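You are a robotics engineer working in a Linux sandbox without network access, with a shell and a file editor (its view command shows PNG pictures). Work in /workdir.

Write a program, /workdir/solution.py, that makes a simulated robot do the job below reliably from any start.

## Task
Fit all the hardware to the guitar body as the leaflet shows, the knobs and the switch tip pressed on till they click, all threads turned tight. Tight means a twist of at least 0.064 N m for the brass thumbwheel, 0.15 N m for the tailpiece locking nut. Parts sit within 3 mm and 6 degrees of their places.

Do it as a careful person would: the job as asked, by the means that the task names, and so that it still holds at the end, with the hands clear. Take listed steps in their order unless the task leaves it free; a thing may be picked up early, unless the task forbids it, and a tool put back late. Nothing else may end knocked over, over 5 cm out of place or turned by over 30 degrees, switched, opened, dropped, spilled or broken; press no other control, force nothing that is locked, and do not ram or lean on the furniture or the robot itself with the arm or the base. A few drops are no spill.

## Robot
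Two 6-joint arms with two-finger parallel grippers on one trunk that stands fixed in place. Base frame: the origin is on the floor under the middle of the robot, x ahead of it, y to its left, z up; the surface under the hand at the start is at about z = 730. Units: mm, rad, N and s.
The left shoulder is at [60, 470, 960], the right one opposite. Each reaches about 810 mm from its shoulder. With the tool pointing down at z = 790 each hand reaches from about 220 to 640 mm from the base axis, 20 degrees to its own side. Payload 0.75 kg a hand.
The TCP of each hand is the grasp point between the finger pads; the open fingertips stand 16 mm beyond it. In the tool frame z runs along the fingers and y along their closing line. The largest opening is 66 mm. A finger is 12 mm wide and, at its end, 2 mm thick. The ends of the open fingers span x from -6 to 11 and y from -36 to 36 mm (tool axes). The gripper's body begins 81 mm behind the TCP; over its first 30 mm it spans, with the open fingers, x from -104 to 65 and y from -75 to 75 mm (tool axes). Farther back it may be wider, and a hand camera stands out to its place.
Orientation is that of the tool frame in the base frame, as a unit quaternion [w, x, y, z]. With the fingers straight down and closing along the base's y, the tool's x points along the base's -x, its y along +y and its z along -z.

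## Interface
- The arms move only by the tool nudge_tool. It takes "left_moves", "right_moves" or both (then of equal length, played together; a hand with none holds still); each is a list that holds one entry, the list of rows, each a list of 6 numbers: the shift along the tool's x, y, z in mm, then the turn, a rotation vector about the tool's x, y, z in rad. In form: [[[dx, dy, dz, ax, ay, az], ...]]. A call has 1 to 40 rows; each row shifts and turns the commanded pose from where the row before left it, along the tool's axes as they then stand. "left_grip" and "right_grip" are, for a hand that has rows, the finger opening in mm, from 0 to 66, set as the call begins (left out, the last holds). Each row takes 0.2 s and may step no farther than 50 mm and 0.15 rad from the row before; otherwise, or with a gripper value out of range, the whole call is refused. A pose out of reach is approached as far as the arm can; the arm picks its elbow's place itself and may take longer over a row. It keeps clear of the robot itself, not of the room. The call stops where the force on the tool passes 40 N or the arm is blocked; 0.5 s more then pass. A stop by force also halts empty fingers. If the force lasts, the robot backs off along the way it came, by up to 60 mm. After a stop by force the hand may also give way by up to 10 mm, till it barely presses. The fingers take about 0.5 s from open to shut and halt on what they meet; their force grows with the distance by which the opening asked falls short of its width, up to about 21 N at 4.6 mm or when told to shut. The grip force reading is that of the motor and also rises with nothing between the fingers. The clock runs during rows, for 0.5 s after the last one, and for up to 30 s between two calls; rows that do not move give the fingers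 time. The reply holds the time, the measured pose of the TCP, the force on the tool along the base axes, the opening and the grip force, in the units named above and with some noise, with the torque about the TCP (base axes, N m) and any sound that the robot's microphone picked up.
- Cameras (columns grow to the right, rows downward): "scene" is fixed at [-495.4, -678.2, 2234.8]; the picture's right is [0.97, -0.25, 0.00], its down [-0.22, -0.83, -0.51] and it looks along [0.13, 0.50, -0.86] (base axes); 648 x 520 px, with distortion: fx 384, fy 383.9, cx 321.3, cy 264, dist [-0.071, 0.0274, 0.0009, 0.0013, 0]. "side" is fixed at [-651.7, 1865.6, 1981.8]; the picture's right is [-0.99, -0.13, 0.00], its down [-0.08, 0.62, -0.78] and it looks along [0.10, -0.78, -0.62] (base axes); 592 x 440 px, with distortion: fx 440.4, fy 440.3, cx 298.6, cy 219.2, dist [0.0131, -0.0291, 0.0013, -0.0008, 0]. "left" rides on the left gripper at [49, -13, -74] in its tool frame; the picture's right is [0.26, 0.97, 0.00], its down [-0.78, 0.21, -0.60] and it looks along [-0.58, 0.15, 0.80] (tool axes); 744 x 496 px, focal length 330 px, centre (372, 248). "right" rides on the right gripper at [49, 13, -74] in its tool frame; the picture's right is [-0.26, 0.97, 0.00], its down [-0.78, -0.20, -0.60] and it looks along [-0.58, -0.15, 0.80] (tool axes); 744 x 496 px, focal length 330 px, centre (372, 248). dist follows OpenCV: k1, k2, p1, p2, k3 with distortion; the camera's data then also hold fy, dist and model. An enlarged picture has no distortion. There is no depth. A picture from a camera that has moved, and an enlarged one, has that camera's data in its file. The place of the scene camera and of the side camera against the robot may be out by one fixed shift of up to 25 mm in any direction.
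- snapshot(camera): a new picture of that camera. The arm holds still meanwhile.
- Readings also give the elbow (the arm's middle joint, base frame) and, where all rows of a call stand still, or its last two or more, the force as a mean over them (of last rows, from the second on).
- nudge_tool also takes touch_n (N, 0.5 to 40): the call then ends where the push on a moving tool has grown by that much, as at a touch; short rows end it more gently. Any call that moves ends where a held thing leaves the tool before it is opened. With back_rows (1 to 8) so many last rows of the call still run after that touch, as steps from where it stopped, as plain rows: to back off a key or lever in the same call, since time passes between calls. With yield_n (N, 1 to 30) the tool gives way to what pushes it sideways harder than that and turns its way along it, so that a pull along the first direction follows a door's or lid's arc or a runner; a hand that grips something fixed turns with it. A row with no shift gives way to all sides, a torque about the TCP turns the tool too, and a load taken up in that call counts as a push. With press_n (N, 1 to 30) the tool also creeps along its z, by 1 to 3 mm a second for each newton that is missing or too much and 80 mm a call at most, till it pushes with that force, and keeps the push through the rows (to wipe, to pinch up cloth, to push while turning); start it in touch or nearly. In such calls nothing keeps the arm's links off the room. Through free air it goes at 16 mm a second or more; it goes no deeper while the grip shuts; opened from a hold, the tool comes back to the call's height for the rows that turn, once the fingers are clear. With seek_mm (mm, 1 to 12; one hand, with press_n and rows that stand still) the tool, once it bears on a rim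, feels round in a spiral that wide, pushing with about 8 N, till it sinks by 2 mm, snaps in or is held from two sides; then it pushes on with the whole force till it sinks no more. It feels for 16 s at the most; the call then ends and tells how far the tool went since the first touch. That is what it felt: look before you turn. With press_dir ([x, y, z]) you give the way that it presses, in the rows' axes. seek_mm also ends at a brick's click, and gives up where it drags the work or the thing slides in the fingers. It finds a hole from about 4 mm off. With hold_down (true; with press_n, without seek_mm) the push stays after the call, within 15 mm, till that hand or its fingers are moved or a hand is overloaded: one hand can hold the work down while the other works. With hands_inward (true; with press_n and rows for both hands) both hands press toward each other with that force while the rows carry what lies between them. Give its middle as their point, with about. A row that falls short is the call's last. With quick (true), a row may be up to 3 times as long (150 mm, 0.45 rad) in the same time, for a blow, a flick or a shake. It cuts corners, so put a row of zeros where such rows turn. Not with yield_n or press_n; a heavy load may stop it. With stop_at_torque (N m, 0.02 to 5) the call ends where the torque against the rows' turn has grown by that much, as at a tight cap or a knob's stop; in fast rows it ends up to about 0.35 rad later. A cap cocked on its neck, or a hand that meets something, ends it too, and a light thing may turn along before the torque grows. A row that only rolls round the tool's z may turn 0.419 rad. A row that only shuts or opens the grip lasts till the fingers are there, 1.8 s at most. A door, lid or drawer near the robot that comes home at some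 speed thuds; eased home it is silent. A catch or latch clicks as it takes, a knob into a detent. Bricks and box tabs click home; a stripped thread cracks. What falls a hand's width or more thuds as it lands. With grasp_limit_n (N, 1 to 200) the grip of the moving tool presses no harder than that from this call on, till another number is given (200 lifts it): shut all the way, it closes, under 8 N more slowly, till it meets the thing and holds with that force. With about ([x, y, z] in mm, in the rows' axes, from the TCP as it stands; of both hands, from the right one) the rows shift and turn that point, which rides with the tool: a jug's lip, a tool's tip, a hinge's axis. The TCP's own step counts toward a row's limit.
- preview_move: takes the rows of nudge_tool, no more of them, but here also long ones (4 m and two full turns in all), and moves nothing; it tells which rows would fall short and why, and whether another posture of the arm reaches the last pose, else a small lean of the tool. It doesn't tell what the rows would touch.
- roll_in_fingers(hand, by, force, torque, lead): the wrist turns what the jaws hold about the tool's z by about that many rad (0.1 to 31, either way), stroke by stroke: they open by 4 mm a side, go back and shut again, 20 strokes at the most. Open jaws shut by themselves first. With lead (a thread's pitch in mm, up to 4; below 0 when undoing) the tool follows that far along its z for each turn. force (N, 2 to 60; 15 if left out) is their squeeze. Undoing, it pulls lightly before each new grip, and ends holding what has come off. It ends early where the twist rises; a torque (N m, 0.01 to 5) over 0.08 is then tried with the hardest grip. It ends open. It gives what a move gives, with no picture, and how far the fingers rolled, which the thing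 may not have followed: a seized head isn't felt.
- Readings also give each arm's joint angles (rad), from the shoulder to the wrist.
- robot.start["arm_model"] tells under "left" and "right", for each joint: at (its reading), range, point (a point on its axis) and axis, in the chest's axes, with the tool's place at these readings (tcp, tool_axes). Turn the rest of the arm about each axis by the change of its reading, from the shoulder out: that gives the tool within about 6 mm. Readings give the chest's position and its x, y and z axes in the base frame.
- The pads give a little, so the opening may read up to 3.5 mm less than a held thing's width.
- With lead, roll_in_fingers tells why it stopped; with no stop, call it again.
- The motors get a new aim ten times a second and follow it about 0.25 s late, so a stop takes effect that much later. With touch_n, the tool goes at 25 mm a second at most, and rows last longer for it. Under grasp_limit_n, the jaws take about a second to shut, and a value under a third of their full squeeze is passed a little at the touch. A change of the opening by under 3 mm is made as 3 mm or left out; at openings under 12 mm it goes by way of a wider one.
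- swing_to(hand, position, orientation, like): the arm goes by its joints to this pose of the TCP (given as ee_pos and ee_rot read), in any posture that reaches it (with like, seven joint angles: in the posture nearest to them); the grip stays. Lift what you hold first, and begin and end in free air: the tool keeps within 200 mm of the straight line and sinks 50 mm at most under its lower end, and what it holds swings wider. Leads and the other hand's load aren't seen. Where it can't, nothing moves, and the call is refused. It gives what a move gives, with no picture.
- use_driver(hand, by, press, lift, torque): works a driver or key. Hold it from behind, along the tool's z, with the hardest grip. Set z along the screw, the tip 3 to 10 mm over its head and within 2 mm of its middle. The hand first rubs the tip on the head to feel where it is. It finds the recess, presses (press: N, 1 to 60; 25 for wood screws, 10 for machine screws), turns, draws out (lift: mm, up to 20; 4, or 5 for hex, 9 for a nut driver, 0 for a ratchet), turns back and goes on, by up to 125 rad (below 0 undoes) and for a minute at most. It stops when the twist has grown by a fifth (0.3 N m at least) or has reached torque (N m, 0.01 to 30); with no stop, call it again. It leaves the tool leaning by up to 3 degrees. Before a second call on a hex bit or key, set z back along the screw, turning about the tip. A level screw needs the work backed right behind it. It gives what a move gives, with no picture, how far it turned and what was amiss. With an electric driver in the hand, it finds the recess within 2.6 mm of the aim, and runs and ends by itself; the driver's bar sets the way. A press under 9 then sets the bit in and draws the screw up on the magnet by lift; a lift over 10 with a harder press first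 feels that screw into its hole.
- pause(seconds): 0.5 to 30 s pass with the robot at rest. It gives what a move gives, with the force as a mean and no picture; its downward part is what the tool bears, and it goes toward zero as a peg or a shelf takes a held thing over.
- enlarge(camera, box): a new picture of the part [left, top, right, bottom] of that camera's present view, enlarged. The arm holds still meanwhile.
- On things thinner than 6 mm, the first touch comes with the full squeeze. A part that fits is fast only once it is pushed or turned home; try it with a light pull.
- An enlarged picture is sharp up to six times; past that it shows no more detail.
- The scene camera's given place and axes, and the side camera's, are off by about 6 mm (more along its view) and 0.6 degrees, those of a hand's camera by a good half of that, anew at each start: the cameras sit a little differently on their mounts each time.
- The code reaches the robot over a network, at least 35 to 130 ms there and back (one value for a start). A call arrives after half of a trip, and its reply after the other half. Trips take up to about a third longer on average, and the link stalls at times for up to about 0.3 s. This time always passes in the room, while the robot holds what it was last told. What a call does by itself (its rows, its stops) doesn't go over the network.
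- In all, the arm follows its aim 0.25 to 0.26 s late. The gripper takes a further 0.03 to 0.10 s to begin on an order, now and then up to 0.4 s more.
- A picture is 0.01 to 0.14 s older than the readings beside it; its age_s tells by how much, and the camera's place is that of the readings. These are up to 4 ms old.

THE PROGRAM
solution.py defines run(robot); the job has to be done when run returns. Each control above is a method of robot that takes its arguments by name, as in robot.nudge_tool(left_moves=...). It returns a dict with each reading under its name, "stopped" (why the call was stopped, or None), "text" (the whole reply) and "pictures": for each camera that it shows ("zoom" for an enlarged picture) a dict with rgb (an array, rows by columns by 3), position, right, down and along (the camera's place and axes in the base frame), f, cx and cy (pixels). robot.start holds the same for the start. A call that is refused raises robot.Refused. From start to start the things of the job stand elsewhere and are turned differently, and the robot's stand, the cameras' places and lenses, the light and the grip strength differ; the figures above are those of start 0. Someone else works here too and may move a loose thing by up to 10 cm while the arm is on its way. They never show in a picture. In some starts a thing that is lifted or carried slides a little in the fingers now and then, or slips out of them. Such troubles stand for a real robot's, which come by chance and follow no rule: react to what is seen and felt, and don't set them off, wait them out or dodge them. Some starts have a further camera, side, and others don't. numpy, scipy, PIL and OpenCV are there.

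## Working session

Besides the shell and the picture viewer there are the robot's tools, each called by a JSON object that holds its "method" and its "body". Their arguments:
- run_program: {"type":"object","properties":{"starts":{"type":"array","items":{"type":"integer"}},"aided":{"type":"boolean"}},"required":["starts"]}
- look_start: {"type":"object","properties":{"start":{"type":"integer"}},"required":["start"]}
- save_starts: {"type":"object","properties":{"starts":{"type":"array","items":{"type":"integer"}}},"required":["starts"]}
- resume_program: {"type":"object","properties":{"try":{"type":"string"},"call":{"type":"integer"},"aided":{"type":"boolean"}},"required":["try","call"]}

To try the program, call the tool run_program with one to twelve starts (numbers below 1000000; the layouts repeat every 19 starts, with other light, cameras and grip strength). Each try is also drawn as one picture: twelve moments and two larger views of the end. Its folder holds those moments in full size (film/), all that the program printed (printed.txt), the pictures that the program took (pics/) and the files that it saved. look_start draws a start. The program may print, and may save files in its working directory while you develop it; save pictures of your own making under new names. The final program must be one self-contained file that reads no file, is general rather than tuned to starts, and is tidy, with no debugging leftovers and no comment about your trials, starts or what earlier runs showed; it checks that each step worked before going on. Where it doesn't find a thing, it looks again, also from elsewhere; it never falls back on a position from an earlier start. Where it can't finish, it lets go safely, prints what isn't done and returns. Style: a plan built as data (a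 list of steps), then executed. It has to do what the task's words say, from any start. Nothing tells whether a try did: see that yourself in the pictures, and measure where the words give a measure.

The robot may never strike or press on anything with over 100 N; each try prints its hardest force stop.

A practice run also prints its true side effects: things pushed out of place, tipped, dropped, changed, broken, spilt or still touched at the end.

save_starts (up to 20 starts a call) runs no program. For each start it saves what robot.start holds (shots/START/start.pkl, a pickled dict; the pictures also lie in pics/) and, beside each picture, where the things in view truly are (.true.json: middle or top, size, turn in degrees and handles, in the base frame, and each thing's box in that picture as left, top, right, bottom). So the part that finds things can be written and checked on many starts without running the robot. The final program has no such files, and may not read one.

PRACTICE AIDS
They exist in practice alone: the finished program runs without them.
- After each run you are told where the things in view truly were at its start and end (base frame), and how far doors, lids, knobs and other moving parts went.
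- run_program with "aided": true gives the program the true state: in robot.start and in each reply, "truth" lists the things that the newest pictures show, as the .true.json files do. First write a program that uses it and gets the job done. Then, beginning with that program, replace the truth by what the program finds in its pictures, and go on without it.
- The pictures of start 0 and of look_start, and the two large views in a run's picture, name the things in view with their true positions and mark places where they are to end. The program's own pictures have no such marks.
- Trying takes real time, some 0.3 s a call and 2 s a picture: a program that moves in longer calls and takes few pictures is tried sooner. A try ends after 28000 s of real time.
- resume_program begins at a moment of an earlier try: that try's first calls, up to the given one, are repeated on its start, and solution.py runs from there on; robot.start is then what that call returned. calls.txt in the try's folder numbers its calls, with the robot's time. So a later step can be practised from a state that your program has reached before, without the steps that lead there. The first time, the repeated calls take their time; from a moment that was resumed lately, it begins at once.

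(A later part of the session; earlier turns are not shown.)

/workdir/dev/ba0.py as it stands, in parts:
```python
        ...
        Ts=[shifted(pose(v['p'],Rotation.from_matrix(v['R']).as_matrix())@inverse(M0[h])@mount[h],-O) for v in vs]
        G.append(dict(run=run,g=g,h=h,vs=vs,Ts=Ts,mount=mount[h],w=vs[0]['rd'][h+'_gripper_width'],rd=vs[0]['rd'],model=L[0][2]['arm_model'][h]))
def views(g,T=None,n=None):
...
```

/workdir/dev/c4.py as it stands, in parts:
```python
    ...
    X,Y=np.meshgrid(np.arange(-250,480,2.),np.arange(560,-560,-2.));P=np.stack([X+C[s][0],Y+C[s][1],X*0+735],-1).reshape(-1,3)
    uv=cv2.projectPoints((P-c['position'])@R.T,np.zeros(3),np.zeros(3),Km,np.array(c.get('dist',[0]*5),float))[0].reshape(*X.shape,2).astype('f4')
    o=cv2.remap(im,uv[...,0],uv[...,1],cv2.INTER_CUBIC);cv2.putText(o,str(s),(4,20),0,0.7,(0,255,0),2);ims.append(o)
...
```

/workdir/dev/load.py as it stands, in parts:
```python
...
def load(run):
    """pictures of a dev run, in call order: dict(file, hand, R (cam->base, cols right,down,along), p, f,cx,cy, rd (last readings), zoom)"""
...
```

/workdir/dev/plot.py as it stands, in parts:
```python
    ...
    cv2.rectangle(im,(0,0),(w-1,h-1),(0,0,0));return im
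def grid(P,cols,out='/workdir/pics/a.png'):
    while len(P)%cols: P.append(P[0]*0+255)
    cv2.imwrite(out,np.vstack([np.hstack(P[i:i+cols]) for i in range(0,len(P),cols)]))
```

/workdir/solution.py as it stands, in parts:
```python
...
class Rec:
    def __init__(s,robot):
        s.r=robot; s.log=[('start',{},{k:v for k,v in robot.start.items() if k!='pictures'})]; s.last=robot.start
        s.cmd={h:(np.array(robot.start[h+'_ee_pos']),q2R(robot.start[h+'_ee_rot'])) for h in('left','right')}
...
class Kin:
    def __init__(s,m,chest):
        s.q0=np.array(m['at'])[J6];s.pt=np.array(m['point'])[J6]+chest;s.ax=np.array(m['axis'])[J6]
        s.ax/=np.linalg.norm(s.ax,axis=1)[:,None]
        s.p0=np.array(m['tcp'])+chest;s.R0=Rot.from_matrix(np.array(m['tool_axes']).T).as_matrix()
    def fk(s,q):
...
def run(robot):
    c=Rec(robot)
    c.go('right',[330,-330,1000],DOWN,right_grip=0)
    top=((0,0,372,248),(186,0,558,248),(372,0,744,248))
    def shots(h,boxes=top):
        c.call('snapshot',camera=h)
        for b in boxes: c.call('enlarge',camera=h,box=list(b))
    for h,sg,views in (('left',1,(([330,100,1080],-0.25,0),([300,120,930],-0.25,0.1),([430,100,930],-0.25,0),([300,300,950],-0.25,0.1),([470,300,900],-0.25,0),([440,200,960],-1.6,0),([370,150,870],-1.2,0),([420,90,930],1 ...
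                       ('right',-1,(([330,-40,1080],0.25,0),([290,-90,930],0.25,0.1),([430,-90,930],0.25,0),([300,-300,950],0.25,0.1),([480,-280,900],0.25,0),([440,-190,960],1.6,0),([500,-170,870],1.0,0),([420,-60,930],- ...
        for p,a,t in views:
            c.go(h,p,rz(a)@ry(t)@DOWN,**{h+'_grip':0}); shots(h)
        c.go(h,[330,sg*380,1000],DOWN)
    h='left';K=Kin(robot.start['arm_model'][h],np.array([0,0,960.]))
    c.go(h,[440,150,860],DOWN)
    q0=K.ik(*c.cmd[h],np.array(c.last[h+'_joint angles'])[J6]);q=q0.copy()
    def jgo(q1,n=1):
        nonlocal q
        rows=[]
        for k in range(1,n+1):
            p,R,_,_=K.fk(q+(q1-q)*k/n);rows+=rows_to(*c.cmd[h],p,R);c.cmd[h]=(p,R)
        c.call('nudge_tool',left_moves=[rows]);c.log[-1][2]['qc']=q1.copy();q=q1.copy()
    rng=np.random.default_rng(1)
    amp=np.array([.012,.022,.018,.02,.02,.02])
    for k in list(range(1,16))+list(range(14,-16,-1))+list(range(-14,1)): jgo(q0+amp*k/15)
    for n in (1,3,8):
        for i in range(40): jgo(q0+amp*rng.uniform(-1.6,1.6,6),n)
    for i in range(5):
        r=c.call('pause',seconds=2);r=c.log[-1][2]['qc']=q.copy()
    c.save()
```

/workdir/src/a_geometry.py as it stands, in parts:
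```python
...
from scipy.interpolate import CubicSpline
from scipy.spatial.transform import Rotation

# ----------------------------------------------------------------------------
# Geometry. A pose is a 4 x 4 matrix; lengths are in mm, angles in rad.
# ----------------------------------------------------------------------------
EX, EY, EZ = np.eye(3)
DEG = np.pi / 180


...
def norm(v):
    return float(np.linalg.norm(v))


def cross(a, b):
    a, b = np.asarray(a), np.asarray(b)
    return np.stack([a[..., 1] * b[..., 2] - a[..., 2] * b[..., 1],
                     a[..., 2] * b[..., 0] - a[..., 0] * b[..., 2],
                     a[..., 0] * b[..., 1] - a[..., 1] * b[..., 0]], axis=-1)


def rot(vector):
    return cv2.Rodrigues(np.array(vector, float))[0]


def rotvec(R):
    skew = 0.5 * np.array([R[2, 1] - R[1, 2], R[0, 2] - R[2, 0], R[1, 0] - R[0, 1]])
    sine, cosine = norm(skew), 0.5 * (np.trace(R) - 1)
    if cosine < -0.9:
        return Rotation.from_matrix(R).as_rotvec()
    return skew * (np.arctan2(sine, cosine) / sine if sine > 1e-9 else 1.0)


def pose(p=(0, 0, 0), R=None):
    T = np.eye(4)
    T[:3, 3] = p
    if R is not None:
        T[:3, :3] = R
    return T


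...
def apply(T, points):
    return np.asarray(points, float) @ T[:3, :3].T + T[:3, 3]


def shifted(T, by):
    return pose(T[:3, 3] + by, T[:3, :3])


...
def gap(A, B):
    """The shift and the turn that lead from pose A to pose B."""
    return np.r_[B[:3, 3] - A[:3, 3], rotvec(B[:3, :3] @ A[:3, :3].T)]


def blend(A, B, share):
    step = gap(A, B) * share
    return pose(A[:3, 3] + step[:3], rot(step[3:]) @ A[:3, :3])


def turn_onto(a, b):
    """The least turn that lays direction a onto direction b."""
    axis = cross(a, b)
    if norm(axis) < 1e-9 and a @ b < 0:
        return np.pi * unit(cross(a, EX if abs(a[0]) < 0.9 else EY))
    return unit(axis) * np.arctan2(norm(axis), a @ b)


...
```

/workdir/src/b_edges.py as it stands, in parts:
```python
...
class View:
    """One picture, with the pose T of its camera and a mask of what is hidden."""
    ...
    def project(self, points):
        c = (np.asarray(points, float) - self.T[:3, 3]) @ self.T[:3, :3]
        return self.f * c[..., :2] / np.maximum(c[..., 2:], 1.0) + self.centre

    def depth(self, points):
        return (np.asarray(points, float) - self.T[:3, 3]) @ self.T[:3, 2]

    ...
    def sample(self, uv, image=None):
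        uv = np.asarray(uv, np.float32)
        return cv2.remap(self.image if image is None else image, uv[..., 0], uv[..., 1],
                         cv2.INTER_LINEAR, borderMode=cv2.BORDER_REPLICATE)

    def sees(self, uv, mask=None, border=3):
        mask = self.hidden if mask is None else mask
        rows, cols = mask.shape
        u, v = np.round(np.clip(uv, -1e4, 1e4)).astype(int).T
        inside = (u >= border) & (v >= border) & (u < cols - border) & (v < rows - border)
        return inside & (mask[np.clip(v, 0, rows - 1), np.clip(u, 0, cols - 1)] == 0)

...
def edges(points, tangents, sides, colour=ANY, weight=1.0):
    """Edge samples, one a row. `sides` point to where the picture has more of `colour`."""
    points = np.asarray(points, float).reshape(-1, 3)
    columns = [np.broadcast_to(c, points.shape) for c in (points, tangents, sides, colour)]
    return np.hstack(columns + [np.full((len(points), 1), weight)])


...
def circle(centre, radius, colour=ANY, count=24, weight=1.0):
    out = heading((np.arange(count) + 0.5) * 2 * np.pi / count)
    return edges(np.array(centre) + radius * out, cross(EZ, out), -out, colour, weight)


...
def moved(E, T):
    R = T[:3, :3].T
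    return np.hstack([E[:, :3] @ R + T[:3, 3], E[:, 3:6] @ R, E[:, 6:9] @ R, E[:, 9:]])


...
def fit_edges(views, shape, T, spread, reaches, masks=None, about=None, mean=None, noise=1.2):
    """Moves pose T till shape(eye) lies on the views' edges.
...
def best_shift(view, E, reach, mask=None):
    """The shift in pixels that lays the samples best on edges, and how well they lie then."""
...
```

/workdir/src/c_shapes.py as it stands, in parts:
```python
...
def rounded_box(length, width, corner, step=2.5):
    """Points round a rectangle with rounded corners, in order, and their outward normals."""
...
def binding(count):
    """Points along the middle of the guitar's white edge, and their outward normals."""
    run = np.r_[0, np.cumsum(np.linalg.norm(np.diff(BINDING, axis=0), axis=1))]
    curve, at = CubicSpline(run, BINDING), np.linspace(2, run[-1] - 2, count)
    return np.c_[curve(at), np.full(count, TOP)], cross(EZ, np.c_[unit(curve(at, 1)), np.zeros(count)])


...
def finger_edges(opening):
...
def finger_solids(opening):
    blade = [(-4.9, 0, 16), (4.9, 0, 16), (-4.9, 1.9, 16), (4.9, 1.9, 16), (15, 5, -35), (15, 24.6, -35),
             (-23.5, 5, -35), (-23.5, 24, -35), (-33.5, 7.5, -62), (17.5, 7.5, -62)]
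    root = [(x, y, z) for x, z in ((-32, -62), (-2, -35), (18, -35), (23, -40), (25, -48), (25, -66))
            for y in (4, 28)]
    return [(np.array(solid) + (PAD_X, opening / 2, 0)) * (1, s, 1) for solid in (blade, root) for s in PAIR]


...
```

```bash
cd /workdir; cat > src/d_arm.py <<'E'
# ----------------------------------------------------------------------------
# One arm: its kinematics, what its readings are off by, and how its soft joints are led.
# ----------------------------------------------------------------------------
JOINTS = [0, 1, 3, 4, 5, 6]
DOWN = np.diag([-1.0, 1.0, -1.0])
LEAST_BEND = 0.36                                           # of the elbow; straighter is out of reach
FRICTION = np.array([6, 12, 5, 2.3, 2, 5]) * 1e-3           # how far an aim must lead a joint
LEAST_STEP = np.array([0.8, 1.0, 1.0, 0.3, 0.3, 0.8]) * 1e-3
STIFFNESS = np.array([43, 265, 227, 10.4, 37, 10.4]) * 1e3  # N mm / rad
LOCAL_ERROR = np.array([0.9, 0.9, 0.7, 0.004, 0.004, 0.004])


def about_axis(k, a):
    """Rotation matrices about the k-th axis."""
    a = np.asarray(a, float)
    R = np.zeros(a.shape + (3, 3))
    i, j = (k + 1) % 3, (k + 2) % 3
    R[..., k, k] = 1
    R[..., i, i] = R[..., j, j] = np.cos(a)
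    R[..., j, i] = np.sin(a)
    R[..., i, j] = -np.sin(a)
    return R


def pointing(azimuth, tilt):
    """Tool axes for fingers that lean from straight down toward an azimuth, closing level."""
    return about_axis(2, azimuth) @ about_axis(1, -np.asarray(tilt, float)) @ DOWN


def frame_of(picture):
    axes = np.array([picture["right"], picture["down"], picture["along"]]).T
    return pose(picture["position"], Rotation.from_matrix(axes).as_matrix())


class Chain:
    """Waist, shoulder, elbow and a ball wrist, with all angles counted right-handed."""

    def __init__(self, model, chest):
        point = np.array(model["point"])[JOINTS] + chest
        mirror = np.sign(model["axis"][0][2])
        self.sign = np.array([mirror, 1, 1, mirror, 1, mirror])
        self.start = np.array(model["at"])[JOINTS] * self.sign
        self.limits = np.sort(np.array(model["range"])[JOINTS] * self.sign[:, None], axis=1)
        self.shoulder = point[1]
        upper = (point[2] - point[1]) @ about_axis(2, self.start[0])
        self.upper, self.crook = norm(upper), np.arctan2(upper[0], upper[2]) - self.start[1]
        self.fore, self.hand = norm(point[4] - point[2]), norm(np.array(model["tcp"]) + chest - point[4])

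    def links(self, q):
        """The tool's pose, and each joint's axis and a point on it."""
        waist = about_axis(2, q[0])
        fore = waist @ about_axis(1, q[1] + q[2])
        rolled = fore @ about_axis(2, q[3])
        R = rolled @ about_axis(1, q[4]) @ about_axis(2, q[5])
        elbow = self.shoulder + self.upper * (waist @ about_axis(1, q[1] + self.crook))[:, 2]
        wrist = elbow + self.fore * fore[:, 2]
        axes = np.array([EZ, waist[:, 1], waist[:, 1], fore[:, 2], rolled[:, 1], R[:, 2]])
        points = np.array([self.shoulder, self.shoulder, elbow, wrist, wrist, wrist])
        return pose(wrist + self.hand * R[:, 2], R), axes, points

    def forward(self, q):
        return self.links(q)[0]

    def jacobian(self, q, point=(0, 0, 0)):
        """How a point, given in the tool's frame, shifts and turns with each joint."""
        T, axes, points = self.links(q)
        return np.hstack([cross(axes, apply(T, point) - points), axes]).T

    def inverse(self, T):
        """Joint angles for one pose or many; the elbow is straight where they are too far."""
        R = T[..., :3, :3]
        wrist = T[..., :3, 3] - self.hand * R[..., 2] - self.shoulder
        a, b = self.upper, self.fore
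        bend = np.arccos(np.clip(((wrist ** 2).sum(-1) - a * a - b * b) / (2 * a * b), -1, 1))
        waist = np.arctan2(wrist[..., 1], wrist[..., 0])
        lean = (np.arctan2(np.hypot(wrist[..., 0], wrist[..., 1]), wrist[..., 2])
                - np.arctan2(b * np.sin(bend), a + b * np.cos(bend)))
        M = np.swapaxes(about_axis(2, waist) @ about_axis(1, lean + bend), -1, -2) @ R
        return np.stack([waist, lean - self.crook, bend + self.crook, np.arctan2(M[..., 1, 2], M[..., 0, 2]),
                         np.arccos(np.clip(M[..., 2, 2], -1, 1)), np.arctan2(M[..., 2, 1], -M[..., 2, 0])], -1)

    def room(self, q):
        """How far, in rad, joint angles are from the nearest limit or stretched posture."""
        inside = np.minimum(q - self.limits[:, 0], self.limits[:, 1] - q).min(-1) - 0.05
        return np.minimum.reduce([inside, q[..., 2] - self.crook - LEAST_BEND, q[..., 4] - 0.3,
                                  1.5 - abs(q[..., 3])])


class Arm:
    def __init__(self, robot, side):
        self.robot, self.side = robot, side
        self.chain = Chain(robot.start["arm_model"][side], np.array(robot.start["chest position"]).round(-1))
        self.q = self.chain.start.copy()                # as read
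        self.aim = self.q.copy()                        # as commanded
        self.lead = np.array([-FRICTION, FRICTION])     # aim less reading, after a move down or up
        self.opening = robot.start[side + "_gripper_width"]
        self.force, self.torque, self.heard = np.zeros(3), np.zeros(3), ""
        self.held = None
        self.mount = inverse(self.chain.forward(self.q)) @ frame_of(robot.start["pictures"][side])
        self.given_mount = self.mount
        # The error of the readings: joint offsets, the base's place in the work frame, an
        # offset of the tool, and a remainder that holds only near where it was seen.
        self.error = np.zeros(21)
        self.error[6:9] = -450, 0, -739
        self.cov = np.diag(np.r_[0.06, 0.015, 0.015, [0.05] * 3, 100, 100, 12,
                                 [0.8] * 3, [0.004] * 3, LOCAL_ERROR] ** 2)
        self.seen_at = self.q

    # -- Where the tool truly is

    def tool_at(self, q, error=None):
        e = self.error if error is None else error
        T = self.chain.forward(q + e[:6]) @ pose(e[9:12], rot(e[12:15]))
        return pose(T[:3, 3] + e[6:9] + e[15:18], rot(e[18:]) @ T[:3, :3])

    @property
    def tool(self):
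        return self.tool_at(self.q)

    def joints_for(self, T):
        e, T = self.error, np.array(T)
        T[..., :3, 3] -= e[6:9] + e[15:18]
        T[..., :3, :3] = rot(-e[18:]) @ T[..., :3, :3]
        return self.chain.inverse(T @ inverse(pose(e[9:12], rot(e[12:15])))) - e[:6]

    def room(self, T):
        return self.chain.room(self.joints_for(T))

    def doubt(self):
        """Ages the remainder. Gives how the tool's pose hangs on the error, and its covariance."""
        keep = np.r_[np.ones(15), np.full(6, 0.97 * np.exp(-norm(self.q - self.seen_at) / 0.8))]
        self.error, self.seen_at = self.error * keep, self.q
        self.cov = self.cov * np.outer(keep, keep) + np.diag((1 - keep ** 2) * np.r_[np.zeros(15), LOCAL_ERROR ** 2])
        T = self.tool
        H = np.array([gap(T, self.tool_at(self.q, self.error + 1e-5 * e)) for e in np.eye(21)]).T / 1e-5
        return H, H @ self.cov @ H.T

    def correct(self, H, prior, T, posterior):
        """Takes in that the tool was seen at pose T."""
        gain = self.cov @ H.T @ np.linalg.inv(prior)
        for _ in range(3):
            self.error = self.error + gain @ gap(self.tool, T)
        self.cov = self.cov - gain @ (prior - posterior) @ gain.T

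    # -- Calls to the robot

    def read(self, reply):
        """Takes a reply's readings. Joints, elbow and tool together give finer angles than each."""
        value = {k[len(self.side) + 1:]: np.array(v) for k, v in reply.items() if k.startswith(self.side + "_")}
        q = value["joint angles"][JOINTS] * self.chain.sign
        T, axes, points = self.chain.links(q)
        measured = pose(value["ee_pos"], Rotation.from_quat(np.roll(value["ee_rot"], -1)).as_matrix())
        elbow = cross(axes, points[2] - points).T * (np.arange(6) < 2)
        noise = np.r_[[4e-4] * 6, [0.08] * 3, [8e-4] * 3, [0.08] * 3]
        A = np.vstack([np.eye(6), self.chain.jacobian(q), elbow]) / noise[:, None]
        b = np.r_[np.zeros(6), gap(T, measured), value["elbow"] - points[2]] / noise
        self.q = q + np.linalg.lstsq(A, b, rcond=None)[0]
        self.opening = float(value["gripper_width"])
        self.force = value.get("mean force", value["contact_force"])
        self.torque = value["wrist_torque"]
        self.heard = reply["text"]
        return reply

    def rows_for(self, aims):
        rows, T = [], self.chain.forward(self.aim)
        for aim in aims:
            goal = self.chain.forward(aim)
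            step = gap(T, goal)
            count = int(max(norm(step[:3]) / 49, norm(step[3:]) / 0.148)) + 1
            for left in range(count, 0, -1):
                after = blend(T, goal, 1 / left)
                local = inverse(T) @ after
                rows.append(np.r_[local[:3, 3], rotvec(local[:3, :3])].tolist())
                T = after
        return rows

    def send(self, aims, grip=None, **options):
        rows = self.rows_for(aims)
        if grip is not None:
            options[self.side + "_grip"] = float(np.clip(grip, 0, 66))
        for first in range(0, len(rows), 40):
            reply = self.read(self.robot.nudge_tool(**{self.side + "_moves": [rows[first:first + 40]]}, **options))
            if reply["stopped"]:
                self.stand()
                raise Trouble(f"the {self.side} arm was stopped: {reply['stopped']}")
        self.aim = np.array(aims[-1])

    def swing(self, q):
        """Goes to these joint angles by an absolute command, so that the aim is known."""
        T = self.chain.forward(q)
        like = np.insert(q * self.chain.sign, 2, 0.0)
        self.read(self.robot.swing_to(hand=self.side, position=T[:3, 3].tolist(), like=like.tolist(),
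                                      orientation=np.roll(Rotation.from_matrix(T[:3, :3]).as_quat(), 1).tolist()))
        self.aim = np.array(q)

    def stand(self):
        self.swing(self.q + self.lead.mean(0))

    def rest(self, rows=1):
        self.send([self.aim] * rows)

    def grip(self, opening, force=200):
        self.send([self.aim], grip=opening, grasp_limit_n=force)

    # -- Moves

    def follow(self, path, grip=None, learn=True):
        """Leads the joints through these angles, each by what its friction takes."""
        aims, aim, last, way = [], self.aim, self.q, np.full(6, -1)
        for q in path:
            moves = abs(q - last) > np.where((q > last) == way, 0, LEAST_STEP)
            way = np.where(moves, q > last, way)
            aim = np.where(moves, q + self.lead[way, range(6)], aim)
            last = np.where(moves, q, last)
            aims.append(aim)
        start = self.q
        self.send(aims + [aim], grip)
        if learn:
            short = np.clip(last - self.q, -0.02, 0.02) * (way >= 0)
            both = np.clip(norm(last - start), 0.15, 0.6)
            self.lead += short * np.where(np.arange(2)[:, None] == way, 0.6, both)

    def line(self, T, step=12.0, about=(0, 0, 0)):
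        """Joint angles along a straight way from here to pose T, easing out at its end."""
        pivot = pose(about)
        start, goal = self.tool @ pivot, T @ pivot
        way = gap(start, goal)
        count = int(np.ceil(1.5 * max(norm(way[:3]) / step, norm(way[3:]) / 0.13, 0.1)))
        shares = np.arange(1, count + 1) / count
        shares = 1.5 * shares - 0.5 * shares ** 3
        path = self.joints_for([blend(start, goal, s) @ inverse(pivot) for s in shares])
        if self.chain.room(path).min() < -0.2 or abs(np.diff(np.vstack([self.q, path]), axis=0)).max() > 1.0:
            raise Trouble(f"the {self.side} arm can't reach there")
        return path

    def move(self, T, step=12.0, about=(0, 0, 0), **how):
        self.follow(self.line(T, step, about), **how)

    def trim(self, T, about, within=0.15, tries=4, heading_weight=40.0):
        """Brings a point of the tool over its place in pose T with the wrist, whose joints run easiest."""
        pivot = pose(about)
        for attempt in range(tries + 1):
            off = gap(self.tool @ pivot, T @ pivot)[[0, 1, 5]]
            miss = max(norm(off[:2]), abs(off[2]) * heading_weight)
            if miss < within or attempt == tries:
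                return miss
            J = self.chain.jacobian(self.q + self.error[:6], about)[[0, 1, 5], 3:]
            turn = np.linalg.solve(J, off) * [1, 1, heading_weight > 0]
            self.follow([self.q + np.r_[0, 0, 0, np.clip(turn, -0.03, 0.03)]])

    def press(self, force, about, steps=3):
        """Pushes down through a point of the tool with about this force."""
        torque = self.chain.jacobian(self.q + self.error[:6], about)[2] * -force
        aim = self.q + self.lead.mean(0) + torque / STIFFNESS + FRICTION * np.tanh(torque / STIFFNESS / 0.002)
        self.send([self.aim + (aim - self.aim) * k / steps for k in range(1, steps + 1)] + [aim])

    # -- Pictures

    def view(self, box=None):
        """A picture of the hand's camera, posed in the work frame, with the fingers masked."""
        if box is None:
            picture = self.robot.snapshot(camera=self.side)["pictures"][self.side]
        else:
            picture = self.robot.enlarge(camera=self.side, box=box)["pictures"]["zoom"]
        view = View(picture, self.mount)
        view.hidden = view.mask(finger_solids(self.opening), view.f / 130)
        view.T = self.tool @ self.mount
        return view

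    def calibrate_mount(self, picture):
        """Finds how the camera sits on the hand from where it sees the fingers."""
        view, E = View(picture, self.given_mount), finger_edges(self.opening)
        shift, _ = best_shift(view, E, 30)
        guess = pose(view.T[:3, :3] @ np.r_[shift, 0] * 100 / view.f)
        fit = fit_edges([view], lambda eye: E, guess, [5] * 3 + [0.004] * 3, (16, 10, 5, 3, 2, 2),
                        mean=np.eye(4), noise=0.5)
        if fit.support > 0.5:
            self.mount = inverse(fit.T) @ self.given_mount
        return fit.support


E
python3 - <<'E'
s=open('/workdir/src/a_geometry.py').read()
s=s.replace('''from scipy.spatial.transform import Rotation

''','''from scipy.spatial.transform import Rotation


class Trouble(Exception):
    """A step didn't work out."""


''')
open('/workdir/src/a_geometry.py','w').write(s)
E
cat > src/e_bench.py <<'E'
# ----------------------------------------------------------------------------
# What is known of the bench: the parts' poses, and a height map of everything on it.
# ----------------------------------------------------------------------------
MAP_CORNER, MAP_SIZE = np.array([-340, -660]), (760, 1320)
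LEAFLET_X = 222


@dataclass(eq=False)
class Part:
    kind: Kind
    T: np.ndarray               # in the work frame; in the tool's frame while it is held
    colour: str = ""
    fitted: bool = False

    @property
    def middle(self):
        return apply(self.T, self.kind.middle)


def paint(heights, points, z):
    corners = np.round((np.asarray(points)[:, :2] - MAP_CORNER)[:, ::-1] * 8).astype(np.int32)
    cv2.fillPoly(heights, [corners], float(z), shift=3)


def height_at(heights, points):
    i, j = np.moveaxis(np.round(points[..., :2] - MAP_CORNER).astype(int), -1, 0)
    return heights[np.clip(i, 0, MAP_SIZE[0] - 1), np.clip(j, 0, MAP_SIZE[1] - 1)]


def widened(heights, by):
    return cv2.dilate(heights, cv2.getStructuringElement(cv2.MORPH_ELLIPSE, (2 * by + 1, 2 * by + 1)))


def bare_heights():
    heights = np.full(MAP_SIZE, TABLE, np.float32)
    x0, x1, y0, y1 = BOARD
    paint(heights, rounded_box(x1 - x0, y1 - y0, 8)[0] + ((x0 + x1) / 2, (y0 + y1) / 2, 0), 0)
    paint(heights, binding(200)[0], TOP)
    for xy in CAVITIES:
        paint(heights, rounded_box(71, 39, 2)[0] + (*xy, 0), FLOOR)
    pins = [(POSTS, 6, 1.5), (POSTS, 2.5, 20.5), (STUDS, 7, 3), (STUDS, 3, 22),
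            (VOLUME_POTS + TONE_POTS, 6, 2.6), (VOLUME_POTS + TONE_POTS, 3, 12),
            ([SWITCH], 16, 1), ([SWITCH], 7, 5), ([SWITCH], 1.8, 17)]
    for places, radius, height in pins:
        for xy in places:
            paint(heights, circle((*xy, 0), radius), TOP + height)
    heights[LEAFLET_X - MAP_CORNER[0]:] = 120
    return heights


BARE = bare_heights()


class Bench:
    def __init__(self):
        self.parts = []

    def heights(self, without=None):
        heights = BARE.copy()
        for part in self.parts:
            if part is not without:
                own = np.full(MAP_SIZE, TABLE, np.float32)
                corners = apply(part.T, part.kind.corners)
                paint(own, cv2.convexHull(corners[:, :2].astype(np.float32))[:, 0], corners[:, 2].max())
                heights = np.maximum(heights, own)
        return heights

    def in_sight(self, points, eye, without=None):
        """Which points nothing on the bench hides from the eye."""
        rises = np.array([1.5, 3, 4.5, 6, 8, 10, 12.5, 15, 18, 21, 25, 30, 36, 43, 50])
        way = eye - points
        on_way = points[:, None] + way[:, None] * rises[:, None] / np.maximum(way[:, None, 2:], 1)
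        return (height_at(self.heights(without), on_way) < on_way[..., 2]).all(1)


E
cat > src/f_sight.py <<'E'
# ----------------------------------------------------------------------------
# Seeing: where a hand is against the guitar, and where a part is.
# ----------------------------------------------------------------------------
def find_guitar(view):
    """Searches a picture from high up for the guitar on its board; gives its pose as seen."""
    least = view.image.min(2)
    red, green, blue = np.moveaxis(view.image / (view.image.mean(2, keepdims=True) + 20), 2, 0)
    cues = np.clip(np.dstack([(least - cv2.morphologyEx(least, cv2.MORPH_OPEN, np.ones((9, 9)))) / 60,
                              ((green + blue) / 2 - red) / 0.2 * (green > 0.8 * blue),
                              (red - blue) / 0.4 - 1]), 0, 1).astype(np.float32)
    cell, half, span, eye = 4.0, np.array([300, 450]), 200, view.T[:3, 3]
    x, y = np.meshgrid(*[np.arange(-h - span, h + span, cell / 2) for h in half], indexing="ij")
    grid = np.dstack([x, y, np.full_like(x, TOP)])
    uv = view.project(grid)
    seen = view.sees(uv.reshape(-1, 2)).reshape(x.shape) & (view.depth(grid) > 20)
    above = cv2.resize(view.sample(uv, cues) * seen[..., None], None, fx=0.5, fy=0.5, interpolation=cv2.INTER_AREA)
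    x0, x1, y0, y1 = BOARD
    body = binding(200)[0][:, :2]
    board = eye[:2] + (np.array([(x0, y0), (x1, y0), (x1, y1), (x0, y1)]) - eye[:2]) * (eye[2] - TOP) / eye[2]
    best = -np.inf, None
    for yaw, scale in product(np.arange(-16, 17, 4) * DEG, (0.9, 0.95, 1.0, 1.05, 1.1)):
        R = about_axis(2, yaw)
        outline, slab = [((p @ R[:2, :2].T * scale + half) / cell)[:, ::-1].round().astype(np.int32)
                         for p in (body, board)]
        white, teal, warm = np.zeros((3, *(2 * half / cell).astype(int)), np.float32)
        cv2.polylines(white, [outline], False, 8)
        cv2.fillPoly(teal, [slab], 0.05)
        cv2.fillPoly(teal, [outline], -0.08)
        cv2.fillPoly(warm, [outline], 0.05)
        pattern = np.dstack([cv2.GaussianBlur(white, (0, 0), 1.8), teal - 0.02, warm - 0.02])
        _, score, _, (j, i) = cv2.minMaxLoc(cv2.matchTemplate(above, pattern, cv2.TM_CCORR))
        if score > best[0]:
            middle = np.array([i * cell - span, j * cell - span, TOP])
            best = score, pose(eye + (middle - eye) / scale - TOP * EZ, R)
    return best[1]


def look(arm, bench, search=False):
    """Takes a picture and corrects from the guitar's edges in it where the hand is thought to be."""
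    H, prior = arm.doubt()
    view, tool = arm.view(), arm.tool
    mask = view.mask([apply(tool @ arm.held.T, arm.held.kind.corners)], 6, view.hidden) if arm.held else view.hidden
    guess = find_guitar(view) if search else np.eye(4)
    E = GUITAR_EDGES[bench.in_sight(GUITAR_EDGES[:, :3], apply(inverse(guess), view.T[:3, 3]))]
    spread = np.sqrt(np.diag(prior))
    reach = 3 * view.f * (spread[:3].max() / max(view.T[2, 3] - TOP, 60) + spread[3:].max())
    fits = []
    for widen in (1, 2.5):
        rounds = [r for r in (25, 25, 16, 10, 6, 4) if r <= max(reach * widen, 6)] + [3, 2]
        fits.append(fit_edges([view], lambda eye: E, guess, np.linalg.inv(prior * widen ** 2), rounds, [mask],
                              tool[:3, 3], np.eye(4)))
        if fits[-1].support > 0.8:
            break
    fit = max(fits, key=lambda f: f.support)
    view.located = fit.support > 0.6 and fit.count >= 25
    if view.located:
        arm.correct(H, prior * (1 if fit is fits[0] else 1), inverse(fit.T) @ tool, fit.cov)
        view.T = arm.tool @ arm.mount
    view.fit, view.E, view.used = fit, E, mask
    return view


def close_up(arm, points, most=4.0):
    """An enlarged picture of the region of these points, given in the tool's frame."""
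    camera = (points - arm.mount[:3, 3]) @ arm.mount[:3, :3]
    uv = 330 * camera[:, :2] / np.maximum(camera[:, 2:], 10) + (372, 248)
    whole = np.array([744, 496])
    size = whole * np.clip(((np.ptp(uv, axis=0) + 30) / whole).max(), 1 / most, 0.9)
    corner = np.clip((uv.min(0) + uv.max(0) - size) / 2, 0, whole - size)
    return arm.view([int(v) for v in np.r_[corner, corner + size]])


E
cat > dev/devlog.py <<'E'


# ---- DEV ONLY
import pickle, time, os, traceback
np.set_printoptions(precision=2, suppress=True, linewidth=200)
LOG = []
class Tap:
    def __init__(s, r):
        s.r = r; s.start = r.start; s.Refused = r.Refused; s.n = 0; s.pic = 0; s.t = 0
    def __getattr__(s, name):
        def f(**k):
            r = getattr(s.r, name)(**k); s.n += 1
            if name in ('snapshot', 'enlarge'): s.pic += 1
            if r.get('t'): s.t = r['t']
            LOG.append(('call', s.n, name, k, {a: b for a, b in r.items() if a != 'pictures'}))
            return r
        return f
def note(tag, **k): LOG.append((tag, k))
def save_log(): pickle.dump(LOG, open('log.pkl', 'wb'))
def overlay(name, view, sets, sc=1):
    im = view.rgb[:, :, ::-1].copy()
    if sc != 1: im = cv2.resize(im, None, fx=sc, fy=sc, interpolation=cv2.INTER_CUBIC)
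    for E, col, mask in sets:
        uv = view.project(E[:, :3]); ok = view.sees(uv, mask) & (view.depth(E[:, :3]) > 20)
        for p in uv[ok]: cv2.circle(im, tuple(int(x) for x in ((p + 0.5) * sc - 0.5) * 16), 14, col, -1, cv2.LINE_AA, 4)
    cv2.imwrite(name + '.jpg', im, [cv2.IMWRITE_JPEG_QUALITY, 90])
_follow = Arm.follow
def follow(s, path, grip=None, learn=True):
    q0, lead = s.q.copy(), s.lead.copy(); _follow(s, path, grip, learn)
    note('follow', side=s.side, q0=q0, path=np.array(path), q=s.q.copy(), aim=s.aim.copy(), lead=lead, learn=learn, call=s.robot.n, miss=gap(s.tool, s.tool_at(path[-1])))
Arm.follow = follow
_view = Arm.view
def view(s, box=None):
    v = _view(s, box); v.pic = s.robot.pic
    note('view', side=s.side, pic=v.pic, q=s.q.copy(), T=v.T.copy(), mount=s.mount, opening=s.opening, f=v.f, centre=v.centre, held=s.held and (s.held.kind.name, s.held.T.copy()), call=s.robot.n)
    return v
Arm.view = view
_look = look
def look(arm, bench, search=False):
    T = arm.tool; v = _look(arm, bench, search)
    note('look', side=arm.side, pic=v.pic, T=v.T.copy(), tool=arm.tool, q=arm.q.copy(), step=gap(T, arm.tool), support=v.fit.support, count=v.fit.count, located=v.located, cov=v.fit.cov, error=arm.error.copy())
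    if VERBOSE or not v.located: print(f'  look {arm.side[0]} p{v.pic} c{arm.robot.n} sup {v.fit.support:.2f} n{v.fit.count}', gap(T, arm.tool)[:3], np.degrees(gap(T, arm.tool)[3:]), 'sd', np.sqrt(np.diag(v.fit.cov))[:3])
    if not v.located or v.fit.support < 0.8: overlay(f'look{v.pic:03d}', v, [(v.E, (0, 255, 0), v.used)])
    return v
VERBOSE = True
E
cat > dev/build.sh <<'E'
#!/bin/bash
# build.sh [dev script]: concatenates src (+ dev logging + script) into solution.py
cd /workdir
if [ -n "$1" ]; then cat src/*.py dev/devlog.py dev/$1 > solution.py; else cat src/*.py > solution.py; fi
python3 -m py_compile solution.py && wc -l solution.py
E
chmod +x dev/build.sh
cat > dev/x1.py <<'E'
def lift_to(arm, T, grip=None):
    q1 = arm.joints_for(T); n = int(np.ceil(1.5*max(abs(q1-arm.q).max()/0.13, norm(gap(arm.tool,T)[:3])/40)))+1
    assert arm.chain.room(q1) > -0.1, q1
    s = np.arange(1,n+1)/n; s = s*s*(3-2*s)
    arm.follow([arm.q+(q1-arm.q)*k for k in s], grip)
def body(robot):
    bench = Bench(); L, R = Arm(robot,'left'), Arm(robot,'right')
    print('mount', L.calibrate_mount(robot.start['pictures']['left']), gap(L.given_mount, L.mount)[:3])
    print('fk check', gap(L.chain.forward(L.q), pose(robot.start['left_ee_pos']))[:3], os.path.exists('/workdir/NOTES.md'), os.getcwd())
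    R.swing(R.chain.inverse(pose((300,-400,1000), pointing(0,0))))
    L.swing(L.chain.inverse(pose((330,150,1080), pointing(-0.25,0))))
    print('after swing aim-q mrad', (L.aim-L.q)*1000, (R.aim-R.q)*1000)
    L.grip(0)
    look(L, bench, True)
    for p,a,t in (((-90,150,260),-0.9,0.1),((-20,150,200),-1.6,0.),((-40,120,200),0.6,-0.1),((-40,200,160),-0.3,0.4)):
        lift_to(L, pose(p,pointing(a,t))); look(L,bench)
    # stiffness and finger length
    T = pose((0,150,TOP+16+15), pointing(-1.2,0)); lift_to(L, shifted(T,30*EZ)); L.move(T); look(L,bench)
    T = L.tool; q0 = L.q.copy()
    for d in (10,13,16,19,23,30,40,50,65):
        L.follow([L.joints_for(shifted(T,-d*EZ))]*2, learn=False)
        tip = apply(L.tool,(PAD_X,0,16)); print('press',d,tip,L.force,(L.aim-L.q)*1000)
        if d in (23,50): look(L,bench); print('   seen tip',apply(L.tool,(PAD_X,0,16)))
    L.move(T, learn=False); look(L,bench)
    # wheel
    wheel = Part(WHEEL, pose((33,288,7)))
    G = pose((0,0,0), pointing(0,0)); G = shifted(G, np.array([0,0,-1.0])-apply(G,(PAD_X,0,16)))   # tool in part frame
    az = pose(R=about_axis(2,-0.5))
    lift_to(L, shifted(wheel.T@az@G, 80*EZ), grip=34); L.move(shifted(wheel.T@az@G, 25*EZ)); v = look(L,bench)
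    z = close_up(L, apply(inverse(L.tool)@wheel.T, WHEEL.corners))
    f = fit_edges([v,z], WHEEL.edges, wheel.T, [3,3,.5,.01,.01,.001], (10,6,4,3,2)); print('wheel', f.T[:3,3], f.support); wheel.T = f.T
    overlay('wheel', z, [(moved(WHEEL.edges(apply(inverse(f.T),z.T[:3,3])),f.T),(0,255,0),None)])
    goal = wheel.T@az@G; L.move(goal, 6); print('trim', L.trim(goal,(PAD_X,0,14),0.3,heading_weight=0), gap(L.tool,goal))
    L.grip(0); print('width', L.opening); wheel.T = inverse(L.tool)@wheel.T; L.held = wheel
    L.move(shifted(L.tool, 20*EZ), 5)
    def inhand(tag):
        z = close_up(L, apply(wheel.T, WHEEL.corners)); z.T = L.mount
        f = fit_edges([z], WHEEL.edges, wheel.T, [1.5,.7,1.5,.03,.1,.01], (16,10,6,4,3,2)); print(tag,'in hand', gap(wheel.T,f.T)[:3], np.degrees(gap(wheel.T,f.T)[3:]), f.support, f.T[:3,3]); wheel.T = f.T
        overlay(tag, z, [(moved(WHEEL.edges(apply(inverse(f.T),z.T[:3,3])),f.T),(0,255,0),None)])
    inhand('a')
    L.move(shifted(L.tool, 90*EZ), 30)
    seat = pose((*POSTS[0],TOP+20.5), about_axis(2,-1.2)@az[:3,:3].T@(goal@wheel.T)[:3,:3])
    seat[:3,:3] = rot(turn_onto(seat[:3,2],EZ))@seat[:3,:3]
    at = lambda h: shifted(seat,h*EZ)@inverse(wheel.T); P = lambda: wheel.T[:3,3]
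    lift_to(L, at(50)); L.move(at(12)); look(L,bench); inhand('b')
    L.move(at(3),4); print('trim',L.trim(at(3),P(),heading_weight=0)); look(L,bench); print('trim',L.trim(at(3),P(),heading_weight=0))
    close_up(L, apply(wheel.T, WHEEL.corners))
    T = L.tool
    for d in (2,4,6,9,12,16):
        L.follow([L.joints_for(shifted(T,-d*EZ))]*2, learn=False); print('down',d,(L.tool@wheel.T)[:3,3]-seat[:3,3],L.force,[l for l in L.heard.split('\n') if ':' not in l or 'sound' in l])
    look(L,bench); inhand('c'); print((L.tool@wheel.T)[:3,3]-seat[:3,3])
    print('CALL',robot.n)
    for k in range(3):
        r = L.read(robot.roll_in_fingers(hand='left', by=6.3, lead=0.8, torque=0.1)); print(r['text'].split('\nt:')[0][:600], apply(L.tool,(PAD_X,0,16))-seat[:3,3], L.opening)
        close_up(L, apply(wheel.T, WHEEL.corners))
def run(robot):
    try: body(Tap(robot))
    except Exception: traceback.print_exc(file=__import__('sys').stdout)
    save_log()
E
dev/build.sh x1.py; cd dev; python3 - <<'E'
from lib import *
L=pickle.load(open('/workdir/runs/008_start11/log.pkl','rb'));s=L[0][2]
for h in('left','right'):
    c=Chain(s['arm_model'][h],np.array([0,0,960.]));T=c.forward(c.start);print(c.upper,c.crook,c.fore,c.hand,T[:3,3],s[h+'_ee_pos'],np.array(s['arm_model'][h]['tool_axes']).T-T[:3,:3],c.inverse(T)-c.start)
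cv2.imwrite('/workdir/pics/a.png',np.clip((BARE+20)*3,0,255).astype('u1'))
print(len(GUITAR_EDGES),[len(k.edges(np.array([60,0,80.]))) for k in(WHEEL,NUT,KNOB,TIP,BRIDGE,TAILPIECE,SHIM,PICKUP,SURROUND)])
E
```

```text
1006 solution.py
305.8712147293367 0.19604654665732518 299.9615141980717 199.7415079546563 [ 422.91  305.19 1035.95] [422.9, 305.0, 1035.9] [[ 0. -0.  0.]
 [-0.  0. -0.]
 [-0. -0. -0.]] [ 0.  0.  0.  0. -0.  0.]
305.8645124887816 0.19598182569686873 299.99556663390877 199.65773213176607 [ 347.07  -57.17 1021.34] [347.2, -57.1, 1021.3] [[-0.  0.  0.]
 [ 0.  0. -0.]
 [-0. -0.  0.]] [ 0.  0. -0.  0.  0.  0.]
1476 [128, 120, 122, 128, 304, 202, 118, 234, 243]
```

{"method": "run_program", "body": {"starts": [7]}}

```text
start 7: the program ran to its end; ended at 37 s after 24 calls; force stops 1, the hardest at 46 N; side effects: none; picture: runs/009_start7/film.png
truly, at the start (base frame, mm): maple pickup shim middle [451.0, -140.0, 743.0], turned 79.0 degrees; nickel pickup middle [460.0, -302.0, 740.0], turned -82.0 degrees; pickup surround middle [550.0, -158.0, 750.0], turned -90.0 degrees; maple pickup shim middle [339.0, -188.0, 743.0], turned 170.0 degrees; nickel pickup middle [440.0, -234.0, 749.0], turned -90.0 degrees; pickup surround middle [550.0, -234.0, 750.0], turned -90.0 degrees; six-saddle bridge middle [532.0, 390.0, 752.0], turned 0.0 degrees; tailpiece bar middle [578.0, 390.0, 754.0], turned 0.0 degrees; brass thumbwheel middle [482.0, 440.0, 749.0], turned 90.0 degrees; tailpiece locking nut middle [440.0, 486.0, 739.0], turned 2.0 degrees; brass thumbwheel middle [482.0, 388.0, 749.0], turned 90.0 degrees; tailpiece locking nut middle [430.0, 405.0, 745.0], turned 69.0 degrees; white volume knob middle [371.0, 336.0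, 746.0], turned -138.0 degrees; white volume knob middle [285.0, 399.0, 746.0], turned 143.0 degrees; black tone knob middle [270.0, 154.0, 742.0], turned -17.0 degrees; black tone knob middle [317.0, 329.0, 746.0], turned 69.0 degrees
truly, at the end (base frame, mm): maple pickup shim middle [451.0, -140.0, 743.0], turned 79.0 degrees; nickel pickup middle [460.0, -302.0, 740.0], turned -82.0 degrees; pickup surround middle [550.0, -158.0, 750.0], turned -90.0 degrees; maple pickup shim middle [339.0, -188.0, 743.0], turned 170.0 degrees; nickel pickup middle [440.0, -234.0, 749.0], turned -90.0 degrees; pickup surround middle [550.0, -234.0, 750.0], turned -90.0 degrees; six-saddle bridge middle [532.0, 390.0, 752.0], turned 0.0 degrees; tailpiece bar middle [578.0, 390.0, 754.0], turned 0.0 degrees; white volume knob middle [371.0, 336.0, 746.0], turned -138.0 degrees; white volume knob middle [285.0, 399.0, 746.0], turned 143.0 degrees; black tone knob middle [270.0, 154.0, 742.0], turned -17.0 degrees; black tone knob middle [317.0, 329.0, 746.0], turned 69.0 degrees; sunburst guitar body middle [449.0, 100.0, 771.0], turned -90.0 degrees; teal job board middle [444.0, 100.0, 740.0], turned -90.0 degrees; yellow power plug middle [543.0, -449.0, 736.0], turned 92.0 degrees; leaflet middle [798.0, 79.0, 863.0], turned -85.0 degrees
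mount 1.0 [-1.3   1.9  -4.48]
fk check [0.16 0.14 0.08] True /workdir/runs/009_start7
after swing aim-q mrad [ -2.61  -3.54 -23.73   0.18   6.75  -1.81] [ -3.6  -15.92  -0.45  -1.74  -3.41  -4.41]
  look l p1 c4 sup 0.98 n728 [  -0.41 -108.55    0.5 ] [-1.39 -3.38 -3.37] sd [0.52 0.24 0.19]
  look l p2 c6 sup 0.99 n506 [-4.09  1.61 -0.21] [ 0.3  -0.05 -0.21] sd [0.35 0.24 0.23]
  look l p3 c8 sup 0.99 n345 [-0.31 -0.09 -0.34] [ 0.15  0.08 -0.01] sd [0.41 0.45 0.16]
  look l p4 c10 sup 0.98 n351 [-0.18 -0.2   0.26] [-0.09 -0.11  0.07] sd [0.29 0.26 0.12]
  look l p5 c12 sup 0.95 n412 [ 0.08 -0.33  0.01] [-0.09  0.07 -0.18] sd [0.21 0.14 0.13]
  look l p6 c15 sup 0.78 n126 [ 0.02  0.34 -0.37] [-0.03  0.08  0.13] sd [0.3  0.06 0.13]
press 10 [ -0.46 153.7   45.63] [ 0.97 -0.83  3.  ] [ 5.77 -7.8  -1.44 -5.05 -4.21  4.7 ]
press 13 [ -0.1  154.66  42.24] [-0.07 -0.72  3.75] [ 2.87 -8.76 -1.22  5.45 -4.45  1.15]
press 16 [  0.13 154.72  41.99] [0.91 1.01 9.45] [-7.1  -3.11 -0.6  -3.15 -9.62 -4.24]
press 19 [  0.08 154.63  42.27] [-1.09  2.47 13.85] [ -6.67   3.87  -0.2  -10.31 -16.29  -4.1 ]
press 23 [  0.24 154.59  42.26] [-3.57  3.83 20.04] [ -6.66  12.06   0.93 -10.54 -24.69  -4.06]
  look l p7 c21 sup 0.66 n100 [-0.18 -0.05  0.08] [ 0.    0.01 -0.05] sd [0.26 0.05 0.12]
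   seen tip [  0.07 154.54  42.33]
press 30 [  0.29 154.78  42.46] [-8.    6.62 30.17] [ -7.84  27.93   0.9   -9.16 -38.98  -5.39]
Traceback (most recent call last):
  File "solution.py", line 1004, in run
    try: body(Tap(robot))
         ~~~~^^^^^^^^^^^^
  File "solution.py", line 968, in body
    L.follow([L.joints_for(shifted(T,-d*EZ))]*2, learn=False)
    ~~~~~~~~^^^^^^^^^^^^^^^^^^^^^^^^^^^^^^^^^^^^^^^^^^^^^^^^^
  File "solution.py", line 931, in follow
    q0, lead = s.q.copy(), s.lead.copy(); _follow(s, path, grip, learn)
                                          ~~~~~~~^^^^^^^^^^^^^^^^^^^^^^
  File "solution.py", line 691, in follow
    self.send(aims + [aim], grip)
    ~~~~~~~~~^^^^^^^^^^^^^^^^^^^^
  File "solution.py", line 659, in send
    raise Trouble(f"the {self.side} arm was stopped: {reply['stopped']}")
<run_path>.Trouble: the left arm was stopped: stopped in row 3 (left hand): the force on the tool passed its limit at 46 N (the readings are from after the stop); the commanded pose is now the measured one
```

```bash
cd /workdir/dev; cat > rl.py <<'E'
from lib import *
def getlog(run):
    d=glob.glob(f'/workdir/runs/{run}*')[0];return d,pickle.load(open(d+'/log.pkl','rb'))
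def getview(d,n):
    f=glob.glob(f"{d}/pics/{n['pic']:03d}_*.png")[0]
    v=View(dict(rgb=cv2.imread(f)[:,:,::-1],f=n['f'],cx=n['centre'][0]+.5,cy=n['centre'][1]+.5),n['mount'])
    v.hidden=v.mask(finger_solids(n['opening']),v.f/130);v.T=n['T'];return v
S0=pickle.load(open('/workdir/runs/008_start11/log.pkl','rb'))[0][2]
CH={h:Chain(S0['arm_model'][h],np.array([0,0,960.])) for h in('left','right')}
E
python3 - <<'E'
from rl import *
np.set_printoptions(precision=1)
d,L=getlog('009');calls={e[1]:e for e in L if e[0]=='call'}
for e in L:
    if e[0]=='follow':
        n=e[1];r=calls[n['call']][4];J=CH['left'].jacobian(n['q']);tau=-J.T@np.r_[np.array(r.get('left_mean force',r['left_contact_force']))/1000,r['left_wrist_torque']]
        P=np.vstack([n['q0'],n['path']]);P=P[np.r_[True,abs(np.diff(P,axis=0)).max(1)>0]]
        print(n['call'],'last',np.sign(P[-1]-P[-2]).astype(int),'aim-q',(n['aim']-n['q'])*1000,'tau',tau,'miss',n['miss'][:3])
print(calls[2][4]['text'][:300]);print(calls[3][4]['text'][:100],calls[2][4]['t'],calls[3][4]['t'])
E
```

```text
5 last [ 1 -1  1 -1 -1  1] aim-q [  3.8 -20.8  -6.3  -1.4   2.3   9.4] tau [-0.1  0.   2.4  0.1  1.5  0.1] miss [ 1.  -1.6  6.7]
7 last [ 1  1 -1  1  1  1] aim-q [  3.4  -4.7 -18.7   1.3   1.6   2.1] tau [ 0.3 -0.2 -2.3  0.1 -1.6  0.1] miss [ 2.1 -2.2  6.9]
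9 last [-1  1 -1 -1  1 -1] aim-q [ -5.3  -8.2 -14.5   1.2   1.6  -7.6] tau [-0.2 -1.  -3.3 -0.4 -1.8 -0.1] miss [1.1 1.6 3. ]
11 last [ 1 -1  1  1 -1  1] aim-q [  1.7 -18.9  -5.1  10.3  -1.3  -0.4] tau [ 0.4 -0.2  2.3  0.2  1.3  0.1] miss [-0.9 -0.5 -4. ]
13 last [-1  1 -1 -1  1  1] aim-q [ -5.5  -6.3 -18.1  -3.4   3.5  10.1] tau [-0.4 -0.7 -3.2 -0.2 -1.9  0.1] miss [ 1.7 -0.6  4.1]
14 last [ 1  1  1 -1 -1  1] aim-q [ 6.2 -6.9 -3.5 -5.4 -4.4  4.6] tau [0.4 1.4 1.3 0.2 0.2 0.1] miss [-0.2 -0.2  0.8]
16 last [-1  1  1  1 -1 -1] aim-q [ 5.8 -7.8 -1.4 -5.  -4.2  4.7] tau [0.1 1.4 1.  0.  0.1 0. ] miss [-0.7  0.2  0.2]
17 last [-1  1  1  1 -1 -1] aim-q [ 2.9 -8.8 -1.2  5.4 -4.4  1.2] tau [ 0.3  1.6  0.9  0.1 -0.1  0. ] miss [-1.  -0.8  0.6]
18 last [-1  1  1  1 -1 -1] aim-q [-7.1 -3.1 -0.6 -3.2 -9.6 -4.2] tau [-0.4  4.1  2.1 -0.3 -0.2 -0.1] miss [-1.2 -0.7 -2.1]
19 last [-1  1  1 -1 -1 -1] aim-q [ -6.7   3.9  -0.2 -10.3 -16.3  -4.1] tau [-0.6  5.6  2.2 -0.4 -0.8 -0.2] miss [-1.1 -0.6 -5.4]
20 last [ 1  1  1 -1 -1 -1] aim-q [ -6.7  12.1   0.9 -10.5 -24.7  -4.1] tau [-0.6  7.8  2.4 -0.4 -1.5 -0.1] miss [-1.3 -0.6 -9.4]
22 last [ 1  1  1 -1 -1 -1] aim-q [ -7.8  27.9   0.9  -9.2 -39.   -5.4] tau [-0.8 11.3  2.6 -0.4 -2.8 -0.1] miss [ -1.3  -0.8 -16.6]
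t: 3.9
left_ee_pos: [329.4, 152.2, 1071.5]
left_ee_rot: [-0.007, 0.124, 0.992, 0.007]
left_contact_force: [-6.9, 7.5, -5.1]
left_wrist_torque: [-0.05, -0.04, -0.09]
left_gripper_width: 65.9
left_gripper_force: 0.1
left_joint angles: [0.867, 0.215, 0.0, 1.253, 0.0, 1.695, 0.618]
left_elbow: [139.1, 3
t: 5.4
left_ee_pos: [329.9, 151.6, 1072.0]
left_ee_rot: [-0.009, 0.124, 0.992, 0.008]
left_contact_f 3.9 5.4
```

```bash
cd /workdir; python3 - <<'E'
s=open('src/d_arm.py').read()
s=s.replace("FRICTION = np.array([6, 12, 5, 2.3, 2, 5]) * 1e-3 ","FRICTION = np.array([5, 7, 7, 2.3, 2, 4.5]) * 1e-3")
s=s.replace("self.lead = np.array([-FRICTION, FRICTION])     # aim less reading, after a move down or up","self.sag = np.array([0, 13, 11, 0, 0, 0]) * 1e-3  # reading less aim, friction apart")
s=s.replace("self.q + self.lead.mean(0)","self.q - self.sag")
s=s.replace('''self.q, np.full(6, -1)
        for q in path:
            moves = abs(q - last) > np.where((q > last) == way, 0, LEAST_STEP)
            way = np.where(moves, q > last, way)
            aim = np.where(moves, q + self.lead[way, range(6)], aim)''','''self.q, np.zeros(6)
        for q in path:
            moves = abs(q - last) > np.where(np.sign(q - last) == way, 0, LEAST_STEP)
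            way = np.where(moves, np.sign(q - last), way)
            aim = np.where(moves, q - self.sag + way * FRICTION, aim)''')
s=s.replace('''        start = self.q
        self.send(aims + [aim], grip)
        if learn:
            short = np.clip(last - self.q, -0.02, 0.02) * (way >= 0)
            both = np.clip(norm(last - start), 0.15, 0.6)
            self.lead += short * np.where(np.arange(2)[:, None] == way, 0.6, both)
''','''        self.send(aims + [aim], grip)
        if learn:
            self.sag += 0.7 * np.clip(self.q - last, -0.02, 0.02) * abs(way)
''')
open('src/d_arm.py','w').write(s)
s=open('dev/devlog.py').read()
s=s.replace("s.lead.copy()","s.sag.copy()").replace("lead=lead","sag=lead")
open('dev/devlog.py','w').write(s)
s=open('dev/x1.py').read()
a=s.index("    # stiffness");b=s.index("    # wheel")
s=s[:a]+s[b:]
s=s.replace("(2,4,6,9,12,16)","(2,3.5,5,6.5,8)")
open('dev/x1.py','w').write(s)
E
dev/build.sh x1.py
```

```text
995 solution.py
```

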